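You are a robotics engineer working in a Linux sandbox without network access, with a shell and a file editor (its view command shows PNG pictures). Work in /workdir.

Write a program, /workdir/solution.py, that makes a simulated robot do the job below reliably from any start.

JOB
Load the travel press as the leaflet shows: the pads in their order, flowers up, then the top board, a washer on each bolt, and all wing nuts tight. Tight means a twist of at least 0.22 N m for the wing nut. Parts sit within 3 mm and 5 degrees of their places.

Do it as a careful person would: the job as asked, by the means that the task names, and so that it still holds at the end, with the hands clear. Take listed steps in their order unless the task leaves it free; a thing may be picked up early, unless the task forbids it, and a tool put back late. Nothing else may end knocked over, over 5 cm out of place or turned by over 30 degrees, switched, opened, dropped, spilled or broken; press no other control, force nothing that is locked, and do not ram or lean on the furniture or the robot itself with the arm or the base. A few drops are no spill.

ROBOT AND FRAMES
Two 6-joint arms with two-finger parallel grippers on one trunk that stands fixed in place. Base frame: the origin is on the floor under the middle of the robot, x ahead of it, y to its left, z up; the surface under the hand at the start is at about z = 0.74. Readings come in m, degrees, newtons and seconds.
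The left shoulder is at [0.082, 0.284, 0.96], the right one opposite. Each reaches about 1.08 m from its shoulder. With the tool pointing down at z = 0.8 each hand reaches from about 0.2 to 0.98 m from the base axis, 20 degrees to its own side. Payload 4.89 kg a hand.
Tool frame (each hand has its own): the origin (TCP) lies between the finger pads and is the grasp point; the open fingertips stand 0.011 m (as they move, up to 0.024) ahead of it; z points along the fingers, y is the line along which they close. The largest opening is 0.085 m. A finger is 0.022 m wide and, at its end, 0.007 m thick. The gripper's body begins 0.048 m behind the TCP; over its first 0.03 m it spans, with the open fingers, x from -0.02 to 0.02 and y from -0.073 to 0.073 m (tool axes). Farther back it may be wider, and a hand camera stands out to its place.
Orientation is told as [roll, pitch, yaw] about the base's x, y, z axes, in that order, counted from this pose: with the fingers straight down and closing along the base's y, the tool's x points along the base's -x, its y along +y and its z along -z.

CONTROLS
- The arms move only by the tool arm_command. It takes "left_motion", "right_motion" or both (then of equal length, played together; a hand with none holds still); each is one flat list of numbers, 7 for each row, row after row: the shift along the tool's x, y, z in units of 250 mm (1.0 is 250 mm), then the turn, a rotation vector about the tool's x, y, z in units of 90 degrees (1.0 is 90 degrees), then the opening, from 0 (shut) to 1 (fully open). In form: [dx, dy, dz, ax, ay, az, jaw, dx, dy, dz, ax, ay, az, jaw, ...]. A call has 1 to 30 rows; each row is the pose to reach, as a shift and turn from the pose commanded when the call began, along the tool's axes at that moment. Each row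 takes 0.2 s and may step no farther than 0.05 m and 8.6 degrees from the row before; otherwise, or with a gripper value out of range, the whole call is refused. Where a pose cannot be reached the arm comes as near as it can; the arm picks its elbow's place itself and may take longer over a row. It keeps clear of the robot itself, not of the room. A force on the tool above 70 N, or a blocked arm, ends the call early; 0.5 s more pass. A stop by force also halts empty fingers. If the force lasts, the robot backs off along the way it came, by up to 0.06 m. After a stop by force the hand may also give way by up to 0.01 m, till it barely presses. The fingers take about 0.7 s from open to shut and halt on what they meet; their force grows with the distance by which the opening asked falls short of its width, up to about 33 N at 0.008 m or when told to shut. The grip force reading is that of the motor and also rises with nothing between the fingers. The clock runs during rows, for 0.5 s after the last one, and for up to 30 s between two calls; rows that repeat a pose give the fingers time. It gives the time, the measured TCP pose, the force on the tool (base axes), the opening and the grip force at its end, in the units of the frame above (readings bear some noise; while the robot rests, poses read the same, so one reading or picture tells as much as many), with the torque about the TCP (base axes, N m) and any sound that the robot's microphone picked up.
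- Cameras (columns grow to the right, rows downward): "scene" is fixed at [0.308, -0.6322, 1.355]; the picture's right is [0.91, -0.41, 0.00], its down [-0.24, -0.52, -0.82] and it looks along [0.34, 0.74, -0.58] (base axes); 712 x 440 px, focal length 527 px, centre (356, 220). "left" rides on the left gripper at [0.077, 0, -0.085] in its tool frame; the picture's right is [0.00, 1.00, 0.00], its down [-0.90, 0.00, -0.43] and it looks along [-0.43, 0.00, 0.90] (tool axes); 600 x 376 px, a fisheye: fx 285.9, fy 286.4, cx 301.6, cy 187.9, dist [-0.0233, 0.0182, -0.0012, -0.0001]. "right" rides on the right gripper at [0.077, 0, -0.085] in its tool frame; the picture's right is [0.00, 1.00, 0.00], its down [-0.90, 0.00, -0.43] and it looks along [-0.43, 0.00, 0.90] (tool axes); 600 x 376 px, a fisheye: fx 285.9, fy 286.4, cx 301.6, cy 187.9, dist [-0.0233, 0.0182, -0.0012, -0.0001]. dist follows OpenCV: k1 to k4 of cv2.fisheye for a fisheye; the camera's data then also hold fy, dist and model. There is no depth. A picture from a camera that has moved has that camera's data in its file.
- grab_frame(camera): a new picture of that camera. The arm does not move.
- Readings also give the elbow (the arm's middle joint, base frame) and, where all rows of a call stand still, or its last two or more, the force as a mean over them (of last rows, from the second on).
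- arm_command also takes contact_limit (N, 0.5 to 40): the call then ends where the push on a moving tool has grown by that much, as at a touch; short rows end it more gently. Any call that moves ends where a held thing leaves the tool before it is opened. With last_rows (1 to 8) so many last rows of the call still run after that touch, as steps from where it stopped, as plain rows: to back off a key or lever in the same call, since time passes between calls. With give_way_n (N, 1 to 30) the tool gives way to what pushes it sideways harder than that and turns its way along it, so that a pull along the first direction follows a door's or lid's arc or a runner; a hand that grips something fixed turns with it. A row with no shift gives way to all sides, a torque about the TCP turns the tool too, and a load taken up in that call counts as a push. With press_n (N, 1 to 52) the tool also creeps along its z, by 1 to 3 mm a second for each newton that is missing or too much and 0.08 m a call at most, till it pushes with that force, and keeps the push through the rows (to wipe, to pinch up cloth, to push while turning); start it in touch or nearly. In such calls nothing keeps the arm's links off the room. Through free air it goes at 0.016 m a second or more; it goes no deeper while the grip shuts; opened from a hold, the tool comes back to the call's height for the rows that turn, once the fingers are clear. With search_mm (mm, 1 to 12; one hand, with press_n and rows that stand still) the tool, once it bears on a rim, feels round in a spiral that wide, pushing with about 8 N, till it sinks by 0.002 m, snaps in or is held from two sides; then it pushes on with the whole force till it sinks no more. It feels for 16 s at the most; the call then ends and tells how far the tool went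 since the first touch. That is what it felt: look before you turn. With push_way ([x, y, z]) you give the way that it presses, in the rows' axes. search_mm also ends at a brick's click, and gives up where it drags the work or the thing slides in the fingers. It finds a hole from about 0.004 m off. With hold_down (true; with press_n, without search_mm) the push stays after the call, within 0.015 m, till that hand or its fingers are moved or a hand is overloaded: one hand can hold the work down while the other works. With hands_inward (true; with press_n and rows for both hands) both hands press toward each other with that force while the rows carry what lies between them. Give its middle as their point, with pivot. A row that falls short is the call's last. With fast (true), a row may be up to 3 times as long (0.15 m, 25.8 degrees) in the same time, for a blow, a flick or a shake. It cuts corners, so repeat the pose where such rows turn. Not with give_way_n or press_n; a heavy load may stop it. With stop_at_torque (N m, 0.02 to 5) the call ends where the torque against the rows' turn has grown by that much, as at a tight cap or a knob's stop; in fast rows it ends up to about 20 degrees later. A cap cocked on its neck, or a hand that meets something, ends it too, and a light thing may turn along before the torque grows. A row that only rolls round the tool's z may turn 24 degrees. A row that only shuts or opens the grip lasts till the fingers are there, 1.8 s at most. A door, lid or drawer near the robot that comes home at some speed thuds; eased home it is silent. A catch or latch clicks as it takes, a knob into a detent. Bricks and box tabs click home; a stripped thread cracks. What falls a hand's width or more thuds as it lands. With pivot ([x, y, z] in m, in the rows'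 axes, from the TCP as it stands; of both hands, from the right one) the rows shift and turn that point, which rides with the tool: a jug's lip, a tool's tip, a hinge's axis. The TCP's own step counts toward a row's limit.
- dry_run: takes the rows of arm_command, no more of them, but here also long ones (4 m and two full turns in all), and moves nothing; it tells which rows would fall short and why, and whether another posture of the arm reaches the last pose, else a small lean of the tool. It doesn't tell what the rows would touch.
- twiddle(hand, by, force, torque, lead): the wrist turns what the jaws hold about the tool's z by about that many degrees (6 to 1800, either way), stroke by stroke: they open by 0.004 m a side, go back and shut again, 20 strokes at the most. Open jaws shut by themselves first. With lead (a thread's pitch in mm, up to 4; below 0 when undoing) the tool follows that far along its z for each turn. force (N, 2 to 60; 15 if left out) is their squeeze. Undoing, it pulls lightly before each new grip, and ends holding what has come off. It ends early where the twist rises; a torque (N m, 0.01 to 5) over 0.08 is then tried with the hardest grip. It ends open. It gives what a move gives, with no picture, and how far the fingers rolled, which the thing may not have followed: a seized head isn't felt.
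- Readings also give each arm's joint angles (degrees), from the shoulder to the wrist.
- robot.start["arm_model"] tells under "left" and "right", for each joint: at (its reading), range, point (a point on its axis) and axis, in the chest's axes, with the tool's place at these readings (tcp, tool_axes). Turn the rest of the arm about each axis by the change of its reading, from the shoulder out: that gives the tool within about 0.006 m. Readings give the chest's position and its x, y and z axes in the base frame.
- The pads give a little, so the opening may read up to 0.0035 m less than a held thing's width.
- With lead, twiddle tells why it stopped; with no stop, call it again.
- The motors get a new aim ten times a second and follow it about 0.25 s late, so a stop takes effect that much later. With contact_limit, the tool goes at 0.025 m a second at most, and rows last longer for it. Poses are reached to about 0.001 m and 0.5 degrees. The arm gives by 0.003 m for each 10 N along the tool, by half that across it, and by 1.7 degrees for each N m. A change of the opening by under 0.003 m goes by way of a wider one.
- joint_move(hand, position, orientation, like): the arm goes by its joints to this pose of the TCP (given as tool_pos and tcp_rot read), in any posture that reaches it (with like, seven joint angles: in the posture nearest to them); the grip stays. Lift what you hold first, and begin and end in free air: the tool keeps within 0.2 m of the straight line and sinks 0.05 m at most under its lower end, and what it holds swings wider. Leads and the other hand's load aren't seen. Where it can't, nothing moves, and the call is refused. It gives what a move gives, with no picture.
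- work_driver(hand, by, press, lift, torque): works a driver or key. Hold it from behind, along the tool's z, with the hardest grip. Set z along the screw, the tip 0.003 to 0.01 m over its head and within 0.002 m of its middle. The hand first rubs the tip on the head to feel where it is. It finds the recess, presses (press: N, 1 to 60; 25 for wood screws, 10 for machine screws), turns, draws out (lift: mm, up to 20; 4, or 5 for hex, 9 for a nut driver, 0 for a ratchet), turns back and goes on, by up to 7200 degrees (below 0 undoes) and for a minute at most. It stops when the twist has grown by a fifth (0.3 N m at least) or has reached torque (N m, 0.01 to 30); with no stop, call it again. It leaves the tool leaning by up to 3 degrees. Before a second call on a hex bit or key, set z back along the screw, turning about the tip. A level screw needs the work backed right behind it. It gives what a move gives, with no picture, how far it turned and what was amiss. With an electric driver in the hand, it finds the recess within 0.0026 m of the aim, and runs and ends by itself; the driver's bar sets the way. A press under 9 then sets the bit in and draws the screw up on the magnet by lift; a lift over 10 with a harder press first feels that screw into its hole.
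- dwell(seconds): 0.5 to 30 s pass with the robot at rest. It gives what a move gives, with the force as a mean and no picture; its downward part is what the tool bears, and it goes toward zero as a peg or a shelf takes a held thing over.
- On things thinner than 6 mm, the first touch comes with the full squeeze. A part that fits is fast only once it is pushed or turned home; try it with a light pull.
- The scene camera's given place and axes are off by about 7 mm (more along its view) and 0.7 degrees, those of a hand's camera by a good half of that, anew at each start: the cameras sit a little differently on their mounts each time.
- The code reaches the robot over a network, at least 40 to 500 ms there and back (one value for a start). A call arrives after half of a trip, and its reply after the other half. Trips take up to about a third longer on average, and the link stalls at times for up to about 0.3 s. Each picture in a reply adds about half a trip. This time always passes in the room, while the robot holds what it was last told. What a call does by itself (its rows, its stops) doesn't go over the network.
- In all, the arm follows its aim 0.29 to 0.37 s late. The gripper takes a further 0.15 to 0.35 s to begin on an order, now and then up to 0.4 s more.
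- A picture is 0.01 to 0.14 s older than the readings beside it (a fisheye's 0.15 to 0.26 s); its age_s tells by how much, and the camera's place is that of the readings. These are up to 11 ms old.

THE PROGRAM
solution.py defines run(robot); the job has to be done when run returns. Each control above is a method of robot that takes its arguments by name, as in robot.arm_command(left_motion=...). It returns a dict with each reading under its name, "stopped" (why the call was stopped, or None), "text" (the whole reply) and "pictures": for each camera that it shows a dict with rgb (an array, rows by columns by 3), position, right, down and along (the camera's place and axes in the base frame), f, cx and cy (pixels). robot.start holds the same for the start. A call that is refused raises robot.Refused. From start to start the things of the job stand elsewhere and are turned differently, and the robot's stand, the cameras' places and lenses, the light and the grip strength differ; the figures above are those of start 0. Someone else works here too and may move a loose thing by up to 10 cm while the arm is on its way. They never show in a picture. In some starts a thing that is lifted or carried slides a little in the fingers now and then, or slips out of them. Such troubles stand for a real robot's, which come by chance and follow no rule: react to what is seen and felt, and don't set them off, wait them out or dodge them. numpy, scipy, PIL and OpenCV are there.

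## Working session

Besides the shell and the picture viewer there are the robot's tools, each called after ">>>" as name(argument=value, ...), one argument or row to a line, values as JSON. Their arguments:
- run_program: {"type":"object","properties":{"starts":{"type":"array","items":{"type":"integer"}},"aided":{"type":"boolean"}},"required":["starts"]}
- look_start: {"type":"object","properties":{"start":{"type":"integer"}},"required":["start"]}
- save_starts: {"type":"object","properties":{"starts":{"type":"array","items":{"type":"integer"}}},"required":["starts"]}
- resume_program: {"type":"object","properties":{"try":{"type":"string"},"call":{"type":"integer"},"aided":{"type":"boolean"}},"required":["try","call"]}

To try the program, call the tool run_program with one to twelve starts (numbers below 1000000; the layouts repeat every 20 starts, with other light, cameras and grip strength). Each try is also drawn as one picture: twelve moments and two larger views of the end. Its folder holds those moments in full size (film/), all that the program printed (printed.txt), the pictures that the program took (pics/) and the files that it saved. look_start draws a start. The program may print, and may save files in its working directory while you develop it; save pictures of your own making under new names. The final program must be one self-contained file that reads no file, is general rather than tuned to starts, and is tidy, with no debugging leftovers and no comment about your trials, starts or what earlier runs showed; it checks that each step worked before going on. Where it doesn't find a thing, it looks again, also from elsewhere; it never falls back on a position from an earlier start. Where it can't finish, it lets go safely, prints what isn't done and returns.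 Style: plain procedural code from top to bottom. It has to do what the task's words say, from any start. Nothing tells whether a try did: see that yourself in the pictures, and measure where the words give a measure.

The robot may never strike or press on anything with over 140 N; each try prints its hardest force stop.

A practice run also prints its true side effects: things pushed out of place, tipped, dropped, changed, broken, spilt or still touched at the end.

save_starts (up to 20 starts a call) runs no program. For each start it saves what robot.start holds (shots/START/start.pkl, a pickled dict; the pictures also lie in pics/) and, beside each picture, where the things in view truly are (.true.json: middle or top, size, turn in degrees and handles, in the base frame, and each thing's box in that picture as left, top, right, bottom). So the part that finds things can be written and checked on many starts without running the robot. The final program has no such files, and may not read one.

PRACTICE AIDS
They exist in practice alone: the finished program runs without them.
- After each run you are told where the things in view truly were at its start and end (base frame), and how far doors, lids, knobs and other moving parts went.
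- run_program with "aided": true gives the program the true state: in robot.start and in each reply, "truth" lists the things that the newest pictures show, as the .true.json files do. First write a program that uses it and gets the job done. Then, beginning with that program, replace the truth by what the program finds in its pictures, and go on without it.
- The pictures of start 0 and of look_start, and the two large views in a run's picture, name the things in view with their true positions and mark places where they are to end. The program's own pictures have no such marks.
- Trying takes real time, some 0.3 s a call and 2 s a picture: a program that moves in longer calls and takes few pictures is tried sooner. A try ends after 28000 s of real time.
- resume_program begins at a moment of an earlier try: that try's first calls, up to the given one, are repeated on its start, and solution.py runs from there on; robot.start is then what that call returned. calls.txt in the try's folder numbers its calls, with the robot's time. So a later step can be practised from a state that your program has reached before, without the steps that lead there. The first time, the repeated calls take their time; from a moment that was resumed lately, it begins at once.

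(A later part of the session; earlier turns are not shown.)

```bash
cd /workdir && cat src/g_pads.py src/y_run.py src/z_dev.py
```

```text
# ---------------------------------------------------------------- the pads

def tipped(pad, tilt, pivot):
    """The pose of a pad's underside with its near edge (toward -x) raised about a line at x = pivot."""
    return chain(pad, (np.array([pivot, 0, 0]) - ry(tilt) @ [pivot, 0, 0], ry(tilt)))


def pinch(pad, hold, lead, slack=0.0):
    """The row whose lower finger touches a pad's near edge, with the fingers steeper than the pad by lead."""
    jaw = (PAD_THICK + slack + hold["depth"] * np.sin(np.radians(lead))) / np.cos(np.radians(lead))
    along, _, up = (rz(hold["swing"]) @ ry(lead)).T
    position = [-PAD_HALF, hold["offset"], 0] + up * jaw / 2 - along * (tip(jaw) - hold["depth"])
    rot = np.array([np.cross(hold["roll"] * up, along), hold["roll"] * up, along]).T
    return (*chain(pad, (position, rot)), jaw)


def picking_way(face, hold):
    """Rows that reach under a pad's edge and tip it up, wedged between the closing fingers."""
    pad = chain(face, (-UP * PAD_THICK, rz(hold["side"])))
    rise = -np.degrees(np.arcsin(pad[1][2, 0]))
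    lead, tilt = max(hold["slope"] - rise, 5), max(hold["tilt"] - rise, 2)
    under = pinch(raised(pad, -0.002), hold, lead, 0.006)
    way = [(under[0] - pad[1][:, 0] * (hold["depth"] * np.cos(np.radians(lead)) + 0.005), *under[1:]), under]
    return way + [pinch(tipped(pad, tilt * share, STAND_HALF), hold, lead + (2 - lead) * share) for share in np.linspace(0, 1, 7)]


def laying_way(hold):
    """Rows that set a pad's far edge on the stack and let its near edge down between the bolts."""
    tilt, place = hold["tilt"] + 3, kit["press"] + [0, 0, hold["side"] + hold["turn"]]
    back = 0.012 * (1 - np.cos(np.radians(tilt))) + PAD_THICK * np.sin(np.radians(tilt)) - 0.001
    toward = rz(place[2])[:, 0]
    way = [(*pinch(tipped(flat(place - toward * (back + more), kit["stack"] + over), tilt, PAD_HALF), hold, 0)[:2], 0.0)
           for more, over in ((0.004, BOLT_HEIGHT + 0.012 - kit["stack"]), (0.004, 0.003), (0, 0.001))]
    for share in np.linspace(0, 1, 7):
        pad = tipped(flat(place - toward * back * (1 - share), kit["stack"]), tilt + (7 - tilt) * share, PAD_HALF)
        way.append(pinch(pad, hold, 38 * share, 0.007))
    return way + [(way[-1][0] - toward * 0.02, *way[-1][1:])]


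def choose_hold(name, face):
    """The plainest choice of hand, edge and slope that leaves room for taking a pad and for laying it; or None."""
    def awkwardness(hold):
        sideways = sum(abs(wrap(yaw + hold["side"] + turn + SIDE[hold["hand"]] * 75)) for turn in (0, hold["turn"]))
        return (50 * abs(hold["offset"]) + (hold["slope"] - 45) / 15 + (hold["tilt"] - 21) / 20 + 3 * bool(hold["turn"])
                + sideways / 70 + 0.5 * (hold["roll"] == SIDE[hold["hand"]])
                + 9 * (kit["tried"].count((name, hold["hand"], hold["side"], hold["turn"])) > 2))

    yaw = bearing(face[1][:, 0])
    options = dict(hand=SIDE, side=(0, 90, -90), roll=(1, -1), turn=(0, 90, -90, 180), slope=(45, 52, 58), tilt=(21, 27, 33, 39),
                   offset=(0, 0.01, -0.01, 0.018, -0.018), depth=[0.016], swing=[0])
    choices = sorted((dict(zip(options, values)) for values in itertools.product(*options.values())), key=awkwardness)
    for room, most, ignored in ((0.005, 2.7, ()), (0.002, 3.4, ()), (0.002, 7, ()), (0.0005, 99, ("nut",))):
        for hold in (hold for hold in choices if awkwardness(hold) < most):
            hand, picking, laying = hold["hand"], picking_way(face, hold), laying_way(hold)
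            rows = [picking[0], picking[5], picking[-1], laying[0], laying[2], laying[-1]]
            but = (name, *ignored)
            if (all(reachable(hand, row) for row in rows)
                    and all(clearance(hand, row[:2], row[2], but) > room for row in rows[:3])
                    and all(clearance(hand, row[:2], row[2], (*but, "press")) > room for row in rows[3:])
                    and allowed(hand, way_to(hand, rows[0][:2])[:-3:3] + rows)):
                return hold
    return None


def measure_hold(view, hold):
    """Find in a picture by the other hand how the pad sits in the fingers."""
    def face(numbers):
        seat = dict(hold, offset=numbers[0], depth=numbers[1], swing=numbers[2])
        tool = pinch((np.zeros(3), np.eye(3)), seat, 0)[:2]
        sagged = (np.array([-0.05, 0, 0]) + ry(numbers[3]) @ [0.05, 0, PAD_THICK], ry(numbers[3]))
        return chain(measured(hold["hand"]), relative(tool, sagged))

    guess, best = np.array([hold["offset"], hold["depth"], hold["swing"], 0]), (None, 0)
    for deeper, swing in itertools.product((0, -0.007, 0.007), (0, -8, 8, -16, 16)):
        if best[1] < 0.85:
            best = max(best, fit([view], [view["image"]], lambda n, view: placed(face(n), PAD_EDGE), guess + [0, deeper, swing, 0],
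                                 [0.004, 0.004, 4, 1.5], (10, 6, 3, 2)), key=lambda each: each[1])
    log("hold share", best[1])
    if best[1] > 0.6:
        hold.update(zip(("offset", "depth", "swing"), best[0]))
    return best[1] > 0.6


def draw_back(face, home):
    """Draw a pad some way back to its pose on its stand, with two fingertips on its face."""
    off = (face[0] - home[0]) * [1, 1, 0]
    way, swing = unit(off) * min(length(off), 0.044), bearing(home[1][:, 0]) - bearing(face[1][:, 0])
    spot = face[0] + UP * tip(0) - unit(off - face[1][:, 2] * (off @ face[1][:, 2])) * min(length(off - way / 2), 0.042)
    poses = [(hand, upright(spot, bearing(way) + turn)) for hand in hands_for(spot) for turn in (0, 180, 90, -90)]
    hand, pose, later = first_allowed((hand, pose, (spot - way, rz(swing) @ pose[1])) for hand, pose in poses if strain(hand, pose) < 120)
    travel(hand, raised(pose, 0.015), 0.028)
    sink(hand, 0.019 + max(spot[2] - tip(0) - home[0][2], 0), 0.002)
    move(hand, arms[hand]["pose"][0] - way, later[1], step=0.004, turn=3, press_n=4)
    shift(hand, UP * 0.02, step=0.005)


def in_press(face, thickness):
    """Whether a pad or the top board lies level on the stack, where the bolts hold it in its place."""
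    miss = inner(flat(kit["press"], kit["stack"] + thickness), face[0])
    return length(miss) < 0.01 and abs(miss[2]) < 0.005 and tilt_of(face[1]) < 5


def take_pad(name, face):
    """Pinch a pad's edge and lift it; one that has slid is first drawn back onto its stand. Gives the hold."""
    home = flat(kit["stands"].get(name, kit["sheets"][name][0]), STAND_HEIGHT + PAD_THICK)
    for draws in range(8):
        slid = draws < 5 and gap_between(face, home) > 0.012 and length(face[0] - home[0]) < 0.075
        hold = None if slid else choose_hold(name, face)
        if hold or gap_between(face, home) < 0.004:
            break
        draw_back(face, home)
        face = locate_sheet(name)
    if not hold:
        raise Mishap("no hand finds room to take it")
    kit["tried"].append((name, hold["hand"], hold["side"], hold["turn"]))
    hand, way = hold["hand"], picking_way(face, hold)
    make_room(hand, way)
    travel(hand, raised(way[0], 0.025), way[0][2])
    if sink(hand, 0.025, 0.005, 4) or move(hand, *way[1], step=0.004, contact_limit=4):
        move(hand, *raised(way[0], 0.003), step=0.006)
        raise Mishap("the fingers met something beside it")
    try:
        if hold["tilt"] < 30:  # shutting anew from ajar gives the full squeeze, but a steep pad would slide meanwhile
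            play(hand, rows_along(hand, way[2:]))
            play(hand, rows_along(hand, [(None, None, 0.0085), (None, None, 0.0)]))
        else:
            play(hand, rows_along(hand, way[2:6] + [(*row[:2], 0.0) for row in way[6:]]))
        grasp(hand, PAD_THICK)
    except Mishap:
        play(hand, rows_along(hand, way[::-1], 0.006))
        raise
    arms[hand]["way back"] = way[::-1]
    shift(hand, UP * 0.03, step=0.012)
    return hold


def set_pad_down(hold):
    """Carry a pad over the press, where the other hand's camera sees both, and let it down on the stack."""
    hand, watcher = hold["hand"], OTHER[hold["hand"]]
    over = laying_way(hold)[0]
    waits = ((over[0] - rz(turn) @ unit(over[1][:, 2] * [1, 1, 0]) * 0.13, over[1]) for turn in (0, 45, -45, 90, -90))
    wait = next((pose for pose in waits if reachable(hand, pose) and allowed(hand, way_to(hand, pose))), over[:2])
    travel(hand, wait, height=0.21 if hold["turn"] else 0.14)
    locate_press([watcher], [row[:2] for row in laying_way(hold)[::5]])
    for _ in range(4):
        move(hand, *laying_way(hold)[0], step=0.02)
        if measure_hold(picture(watcher), hold) and gap_between(laying_way(hold)[0], arms[hand]["pose"]) < 0.008:
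            break
    else:
        raise Mishap("it does not show well in the fingers")
    way = laying_way(hold)
    move(hand, *way[0], step=0.003)
    if move(hand, *way[1], step=0.005, contact_limit=3) and measured(hand)[0][2] > way[1][0][2] + 0.006:
        raise Mishap("it met a bolt")
    move(hand, *way[2], step=0.002)
    arms[hand]["load"] = None
    play(hand, rows_along(hand, way[3:-1]))
    move(hand, *way[-1], step=0.004)
    away = way[-1][0] + 3 * (way[-1][0] - way[-2][0]) + UP * 0.08, way[-1][1]
    away = away if allowed(hand, [(*away, None)]) else raised(way[-1], 0.08)
    make_room(hand, [away], 0.15)
    move(hand, *away)


def lies_square(view):
    """Whether a pad's outline shows on the stack within 3 mm and 5 degrees of its place."""
    found = [fit([view], [view["image"]], lambda n, view: placed(flat(n, kit["stack"]), PAD_EDGE),
                 kit["press"] + rz(kit["press"][2] + way)[:, 0] * 0.0015, [0.001, 0.001, 2], (2, 2)) for way in range(0, 360, 90)]
    log("pad off", *[(brief((place - kit["press"]) * [1000, 1000, 1]), round(share, 2)) for place, share in found])
    return any(share > 0.4 and length(place[:2] - kit["press"][:2]) < 0.003 and abs(place[2] - kit["press"][2]) < 5
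               for place, share in found)


def check_layer(name, thickness):
    """See with the nearer hand that a pad or the top board lies square on the stack, and only then count it as laid."""
    before = {"laid": kit["laid"], "stack": kit["stack"], "sheets": {**kit["sheets"], name: (kit["press"], BOLT_HEIGHT)}}
    kit.update(laid=kit["laid"] + [name], stack=kit["stack"] + thickness)
    del kit["sheets"][name]
    hands = sorted(SIDE, key=lambda hand: length(posture(hand, arms[hand]["pose"])[0][:2] - kit["press"][:2]))
    try:
        view = locate_press(hands, facing=bearing(-arms[hands[0]]["pose"][1][:, 0]))
        if name in PAD_ORDER and not lies_square(view):
            raise Mishap("it does not lie square on the press")
    except Mishap:
        kit.update(before)
        raise


def lay_pad(name):
    face = locate_sheet(name)
    if not in_press(face, PAD_THICK):
        set_pad_down(take_pad(name, face))
    check_layer(name, PAD_THICK)


# ---------------------------------------------------------------- the job

def let_go(hand):
    """Put back what a hand holds, or else set it down, and draw the hand up."""
    way, bracing = arms[hand]["way back"], arms[hand]["bracing"]
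    arms[hand].update({"way back": [], "bracing": False})
    if bracing:
        play(hand, rows_along(hand, way, 0.004))
    elif arms[hand]["load"] and way:
        travel(hand, raised(way[0], 0.02), height=0.21)
        sink(hand, 0.02, 0.003)
        arms[hand]["load"] = None
        play(hand, rows_along(hand, way[1:], 0.006))
    elif arms[hand]["load"]:
        sink(hand, arms[hand]["pose"][0][2] - kit["level"], 0.005)
        release(hand)
    if arms[hand]["pose"][0][2] < kit["level"] + 0.13:
        move(hand, flat([*arms[hand]["pose"][0][:2], 0], 0.135)[0], step=0.02)


def withdraw(hand):
    let_go(hand)
    if gap_between(arms[hand]["pose"], rest_pose(hand)) > 0.02:
        travel(hand, rest_pose(hand), OPEN)


def attempt(step, *arguments, tries=6):
    """Do a step, and after a mishap do it anew. Gives the last mishap if it never worked."""
    for _ in range(tries):
        try:
            step(*arguments)
            return None
        except (Mishap, ValueError, IndexError, cv2.error) as mishap:
            reason = str(mishap)
            print(step.__name__, *arguments, "-", reason)
        for way_out, hand in itertools.product((let_go, withdraw), [*SIDE, *SIDE]):
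            try:
                way_out(hand)
            except Mishap as mishap:
                print("letting go -", mishap)
        if step in (lay_washer, start_nut):
            kit.update(washers=[], nuts=[])
    return reason


def run(robot):
    rig.update(robot.start, robot=robot)
    kit["level"] = TABLE_ABOUT + MAT_THICK
    for hand in SIDE:
        arms[hand] = {"pose": measured(hand), "jaw": OPEN, "doubt": np.zeros(3), "lens": np.zeros(6),
                      "load": None, "way back": [], "bracing": False}
    steps = [("the survey", survey)] + [(f"the {name} pad", lay_pad, name) for name in PAD_ORDER]
    steps += [("the top board", lay_top)]
    for part, step in (("washer", lay_washer), ("nut", start_nut)):
        steps += [(f"{part} {number + 1}", step, corner) for number, corner in enumerate(CORNERS)]
    steps += [("tightening", tighten_nuts)]
    for number, (_, *step) in enumerate(steps):
        reason = attempt(*step)
        if reason:
            print(f"Not done ({reason}):", ", ".join(each[0] for each in steps[number:]))
            break
    for hand in SIDE:
        attempt(withdraw, hand)


# ---- dev
import pickle, sys, time, traceback, copy
np.set_printoptions(precision=4, suppress=True, linewidth=220)
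LOG = open('log.txt', 'w'); DEV = dict(n=0, calls=0, seen=set())
def log(*a):
    LOG.write(' '.join(str(x) for x in a) + '\n'); LOG.flush()
def where():
    f = sys._getframe(2); out = []
    while f and f.f_code.co_name not in ('run', 'attempt'):
        if f.f_code.co_name not in ('play', 'move', 'shift', 'w', 'call'): out.append(f.f_code.co_name)
        f = f.f_back
    return '/'.join(out[::-1])
_call = call
def call(control, **a):
    r = _call(control, **a); DEV['calls'] += 1
    ch = []
    for t in r.get('truth') or []:
        if 'yaw' not in t: continue
        key = (t['name'], tuple(t['centre']), t['yaw'], t['tilt'])
        if key not in DEV['seen']:
            DEV['seen'].add(key); ch.append(f"{t['name'][:5] if 'press' not in t['name'] else t['name'][13:17]}{[round(x*1000) for x in t['centre']]}{t['yaw']:.0f},{t['tilt']}".replace(' ', ''))
    w = where(); ch = '| ' + ' '.join(ch) if ch else ''
    if control == 'grab_frame':
        DEV['n'] += 1; c = a['camera']
        name = f"s{DEV['n']:03d}_{c}_{[x for x in w.split('/') if x not in ('picture','look','look_near','overview','<listcomp>','<genexpr>')][-1]}.pkl"
        pickle.dump(dict(pic=r['pictures'][c], cam=c, r={k: v for k, v in rig.items() if k not in ('pictures', 'robot', 'truth')}, truth=r.get('truth'), kit=kit, arms=arms), open(name, 'wb'))
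        log(DEV['calls'], 'PIC', name, ch)
    elif control == 'dry_run':
        if 'short' in r['text']: log(DEV['calls'], 'DRY', w, r['text'][:230].replace('\n', ' '))
    elif control != 'dwell' or ch or 'picture' not in w:
        h = DEV['h'] = 'left' if 'left_motion' in a else 'right' if 'right_motion' in a else DEV.get('h', 'right')
        ex = [l[:110] for l in r['text'].split('\n') if not l.startswith(('time_s', 'left_', 'right_', 'chest', 'left joints allow', 'right joints allow'))]
        ex = ['TOUCH' if 'force on the tool changed by as much' in l else l for l in ex]
        log(DEV['calls'], r['time_s'], w, h[0], *[str(x).replace(' ', '') for x in ([round(x * 1000, 1) for x in r[h + '_tool_pos']], r[h + '_tcp_rot'], r[h + '_force'])], 'T', r[h + '_ft_torque'][2], 'o', round(r[h + '_opening'] * 1000, 1), r[h + '_gripper_force'], ('>> ' + ' ; '.join(ex)) if ex else '', ch)
    return r
def brief(x):
    if isinstance(x, dict): return 'view' if 'rgb' in x else {k: brief(v) for k, v in x.items()}
    if isinstance(x, (list, tuple)): return [brief(v) for v in x]
    if isinstance(x, np.ndarray): return Rotation.from_matrix(x).as_euler('xyz', degrees=True).round(1).tolist() if x.shape == (3, 3) else x.round(4).tolist()
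    return round(float(x), 4) if isinstance(x, (float, np.floating)) else x
def spy(name, after=None):
    if name not in globals(): return
    f = globals()[name]
    def w(*a, **k):
        t = time.process_time(); r = f(*a, **k)
        log('   =', name, brief(r), brief(after(*a)) if after else '', f'{time.process_time()-t:.1f}s'); return r
    w.__name__ = name; globals()[name] = w
for _n in 'choose_hold see_nut see_washer locate_sheet feel_bolt'.split(): spy(_n)
spy('calibrate', lambda h, v, s: arms[h]['lens']); spy('measure_hold', lambda v, h: [h['offset'], h['depth'], h['swing']])
spy('see_press', lambda v: kit['press']); spy('note_metal', lambda v: [kit['washers'], kit['nuts']])
_attempt = attempt
def attempt(step, *a, **k):
    DEV['step'] = DEV.get('step', 0) + 1
    if RESUME:
        st = DEV['st'] = DEV.get('st') or min(map(pickle.loads, RESUME), key=lambda st: abs(st.get('time', rig['time_s']) - rig['time_s']) + sum(gap_between(st['arms'][h]['pose'], measured(h)) for h in SIDE))
        if DEV['step'] < st['step']: return None
        if DEV['step'] == st['step']: kit.update(snug=[]); kit.update(st['kit']); arms.update(st['arms']); DEV['calls'] = st.get('calls', 0)
    if DEV['step'] > LAST: return None
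    now = call('dwell', seconds=0.5)['time_s']
    log('STEP', DEV['step'], step.__name__, a[:1], 'call', DEV['calls'])
    pickle.dump(dict(step=DEV['step'], kit=kit, arms=arms, time=now, calls=DEV['calls']), open(f"step{DEV['step']:02d}.st", 'wb'))
    return _attempt(step, *a, **k)
_print = print
def print(*a): _print(*a); log('PRINT', *a)
```

```bash
cd /workdir && sed -n 1,250p src/h_parts.py
```

```text
# ---------------------------------------------------------------- the top board and the washers

def upright(point, yaw):
    return np.array(point, float), rz(yaw) @ DOWN


def strain(hand, pose):
    """How far a pose turns the last joint from its middle."""
    return abs(lean_and_yaw(hand, pose)[3] - posture(hand, pose)[2])


def first_allowed(choices):
    """The first (hand, pose, later pose) that the robot itself finds in reach."""
    for hand, pose, later in itertools.islice(choices, 25):
        if allowed(hand, way_to(hand, pose)) and allowed(hand, way_to(hand, later)):
            return hand, pose, later
    raise Mishap("no hand finds room to take it")


def come_down(hand, pose, jaw, to_floor=False):
    """Bring the open fingers down round a part, to a pose or on from there till they touch."""
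    travel(hand, raised(pose, 0.024), jaw, 0.12)
    centre(hand, pose[0])
    touched = sink(hand, 0.024 - 0.004 * to_floor, 0.004, 4)
    if to_floor and not touched:
        centre(hand, pose[0])
        touched = sink(hand, 0.008, 0.0012)
    if touched and measured(hand)[0][2] > pose[0][2] + 0.003:
        raise Mishap("the fingers met something on the way down")
    if not to_floor:
        centre(hand, pose[0], (1, 1, not touched))


def pick_up(hand, pose, jaw, width, to_floor=False):
    """Take a part at a tool pose and lift it clear. Gives the pose at which the fingers shut."""
    come_down(hand, pose, jaw, to_floor)
    grasp(hand, width)
    shut = measured(hand)
    arms[hand]["way back"] = [shut, (None, None, jaw)]
    shift(hand, UP * 0.03, step=0.01)
    return shut


def hover(hand, pose):
    """Bring a part to a pose just over the bolts."""
    travel(hand, raised(pose, 0.016), height=0.115)
    centre(hand, pose[0])
    if sink(hand, 0.016, 0.004):
        raise Mishap("it met something over the press")


def seat(hand, aim, depth, enough, spacing, pecks=12):
    """Lower the held part over a bolt, feeling round for it; at the aim the part would just touch the bolt."""
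    centre(hand, aim)
    trim = (arms[hand]["pose"][0] - aim) * [1, 1, 0]
    for number in range(pecks):
        goal = aim + rz(137.5 * number)[:, 0] * spacing * np.sqrt(max(0, number - 1))
        if number:
            hop(hand, goal + trim)
        sink(hand, arms[hand]["pose"][0][2] - aim[2] + depth, 0.0012)
        if measured(hand)[0][2] < aim[2] - enough:
            arms[hand]["way back"] = []
            return
        trim += 0.4 * (goal - measured(hand)[0]) * [1, 1, 0]
    raise Mishap("it does not go over the bolt")


def hop(hand, point):
    """Rise a little and move over a point."""
    above = [0, 0, max(point[2], measured(hand)[0][2]) + 0.0025]
    play(hand, rows_along(hand, [(spot * [1, 1, 0] + above, None, None) for spot in (arms[hand]["pose"][0], point)], 0.003))


def measure_top(hand, within):
    """The pose of the top board in the fingers, told by its holes in the hand's own camera."""
    view, tool = picture(hand), measured(hand)
    holes = joined([placed((np.array([*corner, 0]) * BOLT_SPAN, np.eye(3)), circle(0.005, 24)) for corner in CORNERS])
    best = None, 0
    for aside, tilt in itertools.product((0, 0.005, -0.005), (0, 6, -6, 12, -12)):
        if best[1] < 0.8:
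            guess = chain(tool, (within[0] + [aside, 0, 0], ry(tilt) @ within[1]))
            best = max(best, fit_shape([view], lambda toward: holes, guess, [0.001, 0.003, 0.003, 4, 0.3, 0.5], (10, 5, 3, 2)),
                       key=lambda each: each[1])
    log("top in hand", brief(relative(chain(tool, within), best[0])), best[1])
    if best[1] < 0.55:
        raise Mishap("its holes do not show")
    return relative(tool, best[0])


def fit_top(face):
    """Take the top board by its handle and lower it over the bolts."""
    reach = 0.003 + tip(0)

    def choices():
        for turn, hand, side in itertools.product((0, 180, 90, -90), hands_for(face[0]), (90, -90)):
            pose = chain(face, upright(UP * reach, -SIDE[hand] * side))
            later = upright(flat(kit["press"], PRESS_HEIGHT + reach)[0], kit["press"][2] + turn - SIDE[hand] * side)
            if clearance(hand, pose, 0.04, ("top", "handle")) > 0 and reachable(hand, later):
                yield hand, pose, later

    def aim():
        return chain(flat(kit["press"] + [0, 0, turn], BOLT_HEIGHT + TOP_THICK), inverse(within))

    hand, pose, later = first_allowed(choices())
    within = relative(pick_up(hand, pose, 0.04, 2 * HANDLE_HALF[0]), face)
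    turn = round(wrap(bearing(chain(later, within)[1][:, 0]) - kit["press"][2]) / 90) * 90
    shift(hand, UP * 0.05, step=0.02)
    locate_press([OTHER[hand]])
    travel(hand, raised(aim(), 0.021), height=0.115)
    within = measure_top(hand, within)
    move(hand, *raised(aim(), 0.021), step=0.004, turn=3)
    sink(hand, 0.016, 0.004)
    seat(hand, aim()[0], 0.008, 0.005, 0.0006)
    sink(hand, 0.022, 0.003, 6)
    if measured(hand)[0][2] > aim()[0][2] - (BOLT_HEIGHT - kit["stack"]) + 0.004:
        play(hand, [(*arms[hand]["pose"], 0.0)] * 10, press_n=8)
    release(hand, 0.02)
    shift(hand, UP * 0.04)


def lay_top():
    face = locate_sheet("top")
    if not in_press(face, TOP_THICK):
        fit_top(face)
    check_layer("top", TOP_THICK)


def locate_bolts(hand):
    return locate_press([hand, OTHER[hand]], height=0.22, facing=kit["press"][2])


def feel_bolt(hand, corner, yaw, shape, within, thickness):
    """The TCP's position at which a held washer or nut is right over a bolt and just touches it.

    The part may have slid in the fingers. A touch of its rim on the bolt tells its height, and the camera the rest.
    """
    rot = upright(within, yaw)[1]
    aim = bolt_top(corner) + UP * thickness / 2 - rot @ within
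    hover(hand, (aim + rot[:, 1] * 0.0065 + UP * 0.005, rot))
    if not sink(hand, 0.012, 0.0012):
        raise Mishap("the bolt is not where it was seen")
    view, tool = picture(hand), measured(hand)
    expected = outer(tool, within + [0, 0, tool[0][2] - aim[2]])
    score, pose = match_shape([view], shape, [tool[1] @ ry(tilt) @ DOWN for tilt in (0, 6, -6)], expected, 0.006, 0.0003)[0]
    slid = inner((expected, tool[1]), pose[0])
    log("in hand", round(score, 2), slid, round(tool[0][2] - aim[2], 4), round(tilt_of(pose[1])), within)
    aim = np.array([*aim[:2], tool[0][2]]) - rot[:, 0] * slid[0] * (abs(slid[0]) > 0.0008 and abs(slid[1]) < 0.001)
    hop(hand, aim)
    return aim


def search_metal():
    """Look at the press, over the mat and round it for washers and nuts."""
    views = [locate_bolts("left")]
    note_metal(views + [overview(x, y, 0.31) for x, y in ((0.06, 0.28), (-0.1, 0.3), (-0.1, 0.05), (0.08, 0.05), (0.08, -0.2),
                                                         (-0.12, -0.2), (-0.1, -0.42), (0.08, -0.42))])


def locate_part(kind, see, least):
    """Find the next loose washer or nut, strike it from the list, and give its pose."""
    for search in (False, True):
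        if search:
            search_metal()
        others = [spot for other in ("washers", "nuts") if other != kind and search for spot in kit[other]]
        for about in kit[kind] + others:
            score, pose = see(look_round(about, 0.16 + max(floors(about))), about)
            for each in ("washers", "nuts") if score > least else (kind,):
                kit[each] = [spot for spot in kit[each] if spot is not about]
            if score > least:
                return pose
    raise Mishap(f"no more {kind} are in sight")


def grip_at(point, yaw, lean, low, width):
    """The tool pose whose fingers shut round a point, with their lowest corner at a height."""
    rot = rz(yaw) @ ry(lean) @ DOWN
    sine, cosine = abs(np.sin(np.radians(lean))), np.cos(np.radians(lean))
    inset = np.clip((point[2] - low) / (sine + cosine), 0.004, 0.011)
    along = (point[2] - low - inset * sine) / cosine
    return point - rot @ [(inset - 0.011) * np.sign(lean), 0, tip(width) - along], rot


def floor_under(pose):
    """The z of the surface on which a small part lies."""
    return kit["level"] + max([floor for floor in floors(pose[0], 0.003) if kit["level"] + floor < pose[0][2] + 0.002], default=-MAT_THICK)


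def free_spots(hand):
    """Points on the mat with much room round them that a hand can reach."""
    spots = [outer(flat(kit["mat"]), [x, y, 0]) for y in np.arange(-0.36, 0.38, 0.02) for x in np.arange(-0.12, 0.1, 0.02)]
    spots = np.array([spot for spot in spots if all(reachable(hand, upright(spot + UP * 0.03, yaw)) for yaw in (-60, 60))])
    return spots[np.argsort(0.05 * length(spots[:, :2]) - np.minimum(0.06, gaps_to_things(spots + UP * 0.004)))]


def put_aside(kind, part, choices, jaw, to_floor):
    """Take a part in the first allowed way and set it down at that way's later pose."""
    hand, pose, later = first_allowed(choices)
    log("aside", hand, brief(pose), brief(later))
    within = relative(pick_up(hand, pose, jaw(pose), None, to_floor), part)
    travel(hand, raised(later, 0.02))
    sink(hand, 0.022, 0.002)
    kit[kind].insert(0, outer(measured(hand), within[0]))
    release(hand, 0.016)
    shift(hand, UP * 0.04, step=0.01)


def tip_washer(washer):
    """Push a washer that lies too flat to pinch half over the mat's edge, where it tips up; the fingers serve as a fork."""
    jaw, behind = 0.01, 0.022

    def choices():
        for swing, hand, flip in itertools.product(sorted(range(-120, 121, 5), key=abs), hands_for(washer[0]), (0, 180)):
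            back = rz(kit["mat"][2] + swing)[:, 0]
            spots = flat([*washer[0][:2], 0], 0.0005)[0] - np.arange(-0.003, 0.35, 0.001)[:, None] * back
            spots = spots[off_mat(spots) < 0.004]
            poses = [upright(spot + back * behind + UP * tip(jaw), bearing(back) + flip) for spot in (*spots[::15], spots[-1])]
            if off_mat(spots[-1]) > 0.002 and gaps_to_things(spots[-1]) > 0.03 and all(clearance(hand, pose, jaw) > 0 for pose in poses):
                yield hand, poses[0], poses[-1]

    if floor_under(washer) != kit["level"]:
        raise Mishap("a washer lies flat where the fingers cannot get it up")
    hand, pose, later = first_allowed(choices())
    come_down(hand, pose, jaw, True)
    way = later[0] - pose[0]
    shift(hand, way, step=0.005, contact_limit=3)
    kit["washers"].insert(0, measured(hand)[0] + unit(way) * behind - UP * tip(jaw))
    shift(hand, UP * 0.03 - unit(way) * 0.005, step=0.005)


def rack_washer(washer):
    """Take a washer that leans on something and lay it on a free strip."""
    strip = max(kit["strips"], key=lambda spot: gaps_to_things(spot, ("strip",)))
    low, downhill = floor_under(washer) + 0.0005, bearing(washer[1][:, 2])

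    def choices():
        for room, hand, turn, aside, flip in itertools.product((0.001, -0.003, -0.02), hands_for(washer[0]), (0, 180),
                                                               (0, 0.005, -0.005, 0.009, -0.009), (0, 180)):
            position, rot = grip_at(washer[0], downhill + turn, 0, low, 2 * WASHER_RADIUS)
            pose, later = (position + rot[:, 0] * aside, rot), rz(kit["mat"][2] + flip) @ DOWN
            middle = flat([*strip[:2], 0], STRIP_HEIGHT + washer[0][2] - low)[0]
            if clearance(hand, pose, WASHER_JAW, ("press",)) > room:
                yield hand, pose, (middle - later @ inner(pose, washer[0]), later)

    put_aside("washers", washer, choices(), lambda pose: WASHER_JAW, True)


def take_washer(corner):
    """Lift the next washer off its strip; a fallen one is first put back. Gives the hand and the washer's place in it."""
    def choices():
        for room, hand, turn in itertools.product((0.001, -0.004, -0.02), hands_for(washer[0]), (0, 180, 15, -15)):
```

```bash
cd /workdir && sed -n 251,470p src/h_parts.py
```

```text
            pose = grip_at(washer[0], kit["mat"][2] + turn, 0, washer[0][2] - 0.004, 2 * WASHER_RADIUS)
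            if clearance(hand, pose, WASHER_JAW, ("strip",)) > room:
                yield hand, pose, upright(bolt_top(corner) + UP * 0.02, kit["press"][2])

    for _ in range(5):
        washer = locate_part("washers", see_washer, 0.5)
        if tilt_of(washer[1]) > 12:
            rack_washer(washer)
        elif washer[0][2] < floor_under(washer) + 0.005:
            tip_washer(washer)
        else:
            hand, pose, _ = first_allowed(choices())
            return hand, inner(pick_up(hand, pose, WASHER_JAW, 2 * WASHER_RADIUS), washer[0]) * [1, 0, 1]
    raise Mishap("the washer does not stay on its strip")


def lay_washer(corner):
    hand, within = take_washer(corner)
    seat(hand, feel_bolt(hand, corner, kit["press"][2], washer_edges, within, WASHER_THICK), 0.008, 0.004, 0.0005)
    release(hand)
    view = locate_bolts(hand)
    score = rings(view, bolt_top(corner) + UP * (PRESS_HEIGHT + 0.001 - BOLT_HEIGHT), 0.002)[0][0]
    log("washer on", score)
    if score < 0.42:
        raise Mishap("the washer is not on its bolt")
    kit["washered"].append(corner)
    see_press(view)


# ---------------------------------------------------------------- the wing nuts

def stand_nut(nut):
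    """Move a nut that lies, leans or is hard to get at to a free spot: upright if there is room, else turned toward a hand."""
    lying, floor, wings = tilt_of(nut[1]) > 50, floor_under(nut), bearing(nut[1][:, 1])
    low = floor + (0.0005 if lying else 0.003)
    tips = outer(nut, [0, 0, 0.005]) - UP * abs(nut[1][2, 1]) * NUT_SPAN / 2
    spots = {hand: free_spots(hand) for hand in SIDE}

    def righting():
        for hand, lean, flip in itertools.product(hands_for(nut[0]), (0, 15, -15, 25, -25, 40, -40), (90, -90)):
            pose = grip_at(tips, wings + flip, lean, low, NUT_SPAN)
            within = relative(pose, nut)
            needed = np.degrees(np.arctan2(within[1][0, 2], -within[1][2, 2]))
            if abs(needed) > 84 or clearance(hand, pose, NUT_SPAN + 0.01, ("press",) * (floor > kit["level"] + 0.03)) < 0.001:
                continue
            rots = [rz(yaw) @ ry(np.clip(needed, -65, 65)) @ DOWN for yaw in (0, 45, -45, 90, -90, 135, -135)]
            laters = ((spot + UP * NUT_HEIGHT / 2 - rot @ within[0], rot) for spot in spots[hand][:4] for rot in rots)
            laters = (later for later in laters if clearance(hand, raised(later, 0.007), NUT_SPAN + 0.016) > 0.005)
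            yield from ((hand, pose, later) for later in itertools.islice(laters, 2))

    def shifting():
        for room, across, hand, lean, lowest, flip, aside in itertools.product(
                (0.001, -0.005), (90, 0) if lying else (0, 90), hands_for(nut[0]), (0, -25, 25),
                sorted({low, max(low, kit["level"] + 0.001)}), (0, 180), (0, 0.005, -0.005)):
            position, rot = grip_at(tips if across else nut[0], wings + across + flip, lean, lowest, NUT_HEIGHT)
            pose = position + rot[:, 0] * aside, rot
            if not (lean and aside) and clearance(hand, pose, jaw(pose)) > room:
                spot = spots[hand][0]
                handy = rz((kit["mat"][2] + 135 * SIDE[hands_for(spot)[0]] - bearing(nut[1][:, 2])) * lying)
                yield hand, pose, chain((spot, handy), (pose[0] - [*nut[0][:2], floor], rot))

    def jaw(pose):
        return 0.01 + (NUT_SPAN if abs(pose[1][:, 1] @ nut[1][:, 1]) > 0.7 else NUT_HEIGHT)

    put_aside("nuts", nut, itertools.chain(itertools.islice(righting(), 10), shifting()), jaw, lying)


def rolling(row, angle, pace=23):
    """Rows that roll the tool about its own axis, clockwise from above."""
    count = int(np.ceil(abs(angle) / pace))
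    return [(row[0], row[1] @ rz(angle * (step + 1) / count), row[2]) for step in range(count)]


def turn_nut(hand, angle, pace, **options):
    return play(hand, rolling((*arms[hand]["pose"], 0.0), angle, pace), **options)


def take_anew(hand, width):
    """Let a nut go, roll back by half a turn and shut the fingers on it again."""
    arms[hand]["load"] = None
    rows = [(*arms[hand]["pose"], NUT_SPAN + 0.011)]
    rows += rolling(rows[0], -179.9)
    play(hand, rows + [rows[-1], (*rows[-1][:2], 0.0)])
    arms[hand]["load"] = width
    if not holds(hand):
        release(hand)
        raise Mishap("the fingers lost the nut's wings")


def take_nut():
    """Lift the next nut by its wing tips, after standing it up if need be. Gives the hand and the nut's place in it."""
    for _ in range(5):
        nut = locate_part("nuts", see_nut, 0.38)
        floor = floor_under(nut)
        grips = [grip_at(nut[0], bearing(nut[1][:, 1]) + flip, 0, floor + low, NUT_SPAN) for low in (0.006, 0.0105) for flip in (90, -90)]
        for hand in hands_for(nut[0]) if tilt_of(nut[1]) < 8 else []:
            for pose in sorted(grips, key=lambda pose: pose[0][2] + 1e-5 * strain(hand, pose)):
                if clearance(hand, pose, NUT_SPAN + 0.01) > 0 and allowed(hand, way_to(hand, pose)):
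                    shut = pick_up(hand, pose, NUT_SPAN + 0.01, NUT_SPAN)
                    return hand, inner(shut, [*nut[0][:2], floor + NUT_HEIGHT / 2]) * [1, 0, 1]
        stand_nut(nut)
    raise Mishap("the nut does not stand up")


def start_nut(corner):
    hand, within = take_nut()
    yaw = posture(hand, upright(bolt_top(corner), 0))[2] + 140
    seat(hand, feel_bolt(hand, corner, yaw, nut_edges, within, NUT_HEIGHT), 0.004, 0.0011, 0.0008, 5)
    for _ in range(2):
        lower = (*raised(arms[hand]["pose"], -PITCH / 2), 0.0)
        play(hand, [lower] + rolling(lower, 130, 15))
    for _ in range(8):
        take_anew(hand, NUT_SPAN)
        lower = (*raised(arms[hand]["pose"], -PITCH / 2), 0.0)
        play(hand, [lower] + rolling(lower, 179.9))
    release(hand)
    shift(hand, UP * 0.025, step=0.012)
    see_nut_on_bolt(hand, corner)
    locate_bolts(hand)


def see_nut_on_bolt(hand, corner):
    about = bolt_top(corner) + UP * 0.002
    for facing in (40, 0, 80):
        view = look_near([hand], about, BOLT_HEIGHT + 0.16, facing=-SIDE[hand] * facing)
        score, pose = match_shape([view], nut_edges, [rz(yaw) for yaw in range(0, 180, 3)], about, 0.02, 0.0005)[0]
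        log("nut on", score, pose[0] - about)
        if score > 0.36:
            return fit_shape([view], nut_edges, pose, [0.002, 0.002, 1e-6, 1, 1, 4])[0]
    raise Mishap("the nut is not on its bolt")


def brace_press(hand):
    """Set a hand's shut fingers beside a corner of the base, so that it cannot turn with the other hand's nuts."""
    side, press = SIDE[hand], flat(kit["press"])
    outward = press[1][:, 0] * side
    working = [upright(bolt_top((x, -side)) + UP * 0.02, yaw) for x in (1, -1) for yaw in (-90, 0, 90)]

    def choices():
        for (lean, roll), swing in itertools.product(((48, 90), (48, -90), (36, 0), (30, 0)), (45, 60, 75)):
            rot = rz(kit["press"][2] - 90 * side - swing) @ ry(-lean) @ rz(roll * side) @ DOWN
            tips = fingertips((0, rot))
            spot = outer(press, [side * BOARD_HALF, side * BOLT_SPAN, 0.002 - tips[:, 2].min()])
            pose = spot - tips[np.argmin(tips @ outward)] * [1, 1, 0] + outward * 0.007, rot
            if clearance(hand, pose, 0) > 0.004 and all(hands_apart(hand, pose, other) > 0.125 for other in working):
                yield hand, pose, pose

    _, pose, _ = first_allowed(choices())
    travel(hand, raised(pose, 0.07), 0.0)
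    centre(hand, pose[0])
    if sink(hand, 0.07, 0.005, 4) and measured(hand)[0][2] > pose[0][2] + 0.005:
        raise Mishap("the fingers met something beside the press")
    arms[hand].update({"bracing": True, "way back": [(*pose, None)]})


def fingertips(pose):
    return outer(pose, np.concatenate(gripper_pieces(0)[0:4:3]))


def square_press(hand, corner, yaw):
    """Push the base with the bracing fingers till it has a yaw, about the nut that the other hand holds."""
    outward = rz(yaw)[:, 0] * SIDE[hand]
    edge = measured(OTHER[hand])[0] @ outward + BOARD_HALF - SIDE[hand] * corner[0] * BOLT_SPAN
    gap = (fingertips(arms[hand]["pose"]) @ outward).min() - edge
    shift(hand, -outward * np.clip(gap + 0.0015, 0, 0.02), step=0.002)


def feels_tight(hand):
    """Turn a nut on in small steps while it resists, and tell whether it bore the twist that counts as tight."""
    twists = [0.0]
    for _ in range(35):
        turn_nut(hand, 1.8, 2)
        twists.append(rig[hand + "_ft_torque"][2])
        if twists[-1] < 0.1 or np.mean(twists[-2:]) >= TIGHT:
            return twists[-1] >= 0.1
    raise Mishap("the press turns with the nut")


def tighten_nut(corner, yaw):
    """Run a nut down and turn it tight, gripped by its boss. Gives the angle by which it turned."""
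    hand = "left" if corner[1] > 0 else "right"
    if not busy(OTHER[hand]):
        let_go(hand)
        locate_press([hand, OTHER[hand]])
        brace_press(OTHER[hand])
    nut = see_nut_on_bolt(hand, corner)
    spot = flat([*nut[0][:2], 0], PRESS_HEIGHT + 0.004 + tip(0))[0]
    heading = posture(hand, upright(spot, 0))[2]
    roll = 60 + wrap(bearing(nut[1][:, 1]) - BOSS_FLAT - heading - 60, 180)
    come_down(hand, upright(spot, heading + roll), 0.032)
    grasp(hand, 2 * BOSS_RADIUS)
    square_press(OTHER[hand], corner, yaw)
    for _ in range(40):
        stroke = lean_and_yaw(hand, arms[hand]["pose"])[3] - heading + 70
        if stroke < 5:
            take_anew(hand, 2 * BOSS_RADIUS)
            roll += 180
        elif turn_nut(hand, stroke, 2 if corner in kit["snug"] else 12, stop_at_torque=0.18) and feels_tight(hand):
            angle = heading + roll - lean_and_yaw(hand, measured(hand))[3]
            log("turned", corner, angle)
            kit["snug"].append(corner)
            release(hand, 0.02)
            shift(hand, UP * 0.03, step=0.015)
            return angle
    raise Mishap("a nut does not get tight")


def tighten_nuts():
    """Go round the nuts till all four are found tight one after the other, since tightening one can ease another."""
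    yaw, firm = kit["press"][2], 0
    for corner in CORNERS * 5:
        firm = firm + 1 if tighten_nut(corner, yaw) < 16 else 0
        if firm == len(CORNERS):
            return
    raise Mishap("the nuts do not stay tight")
```

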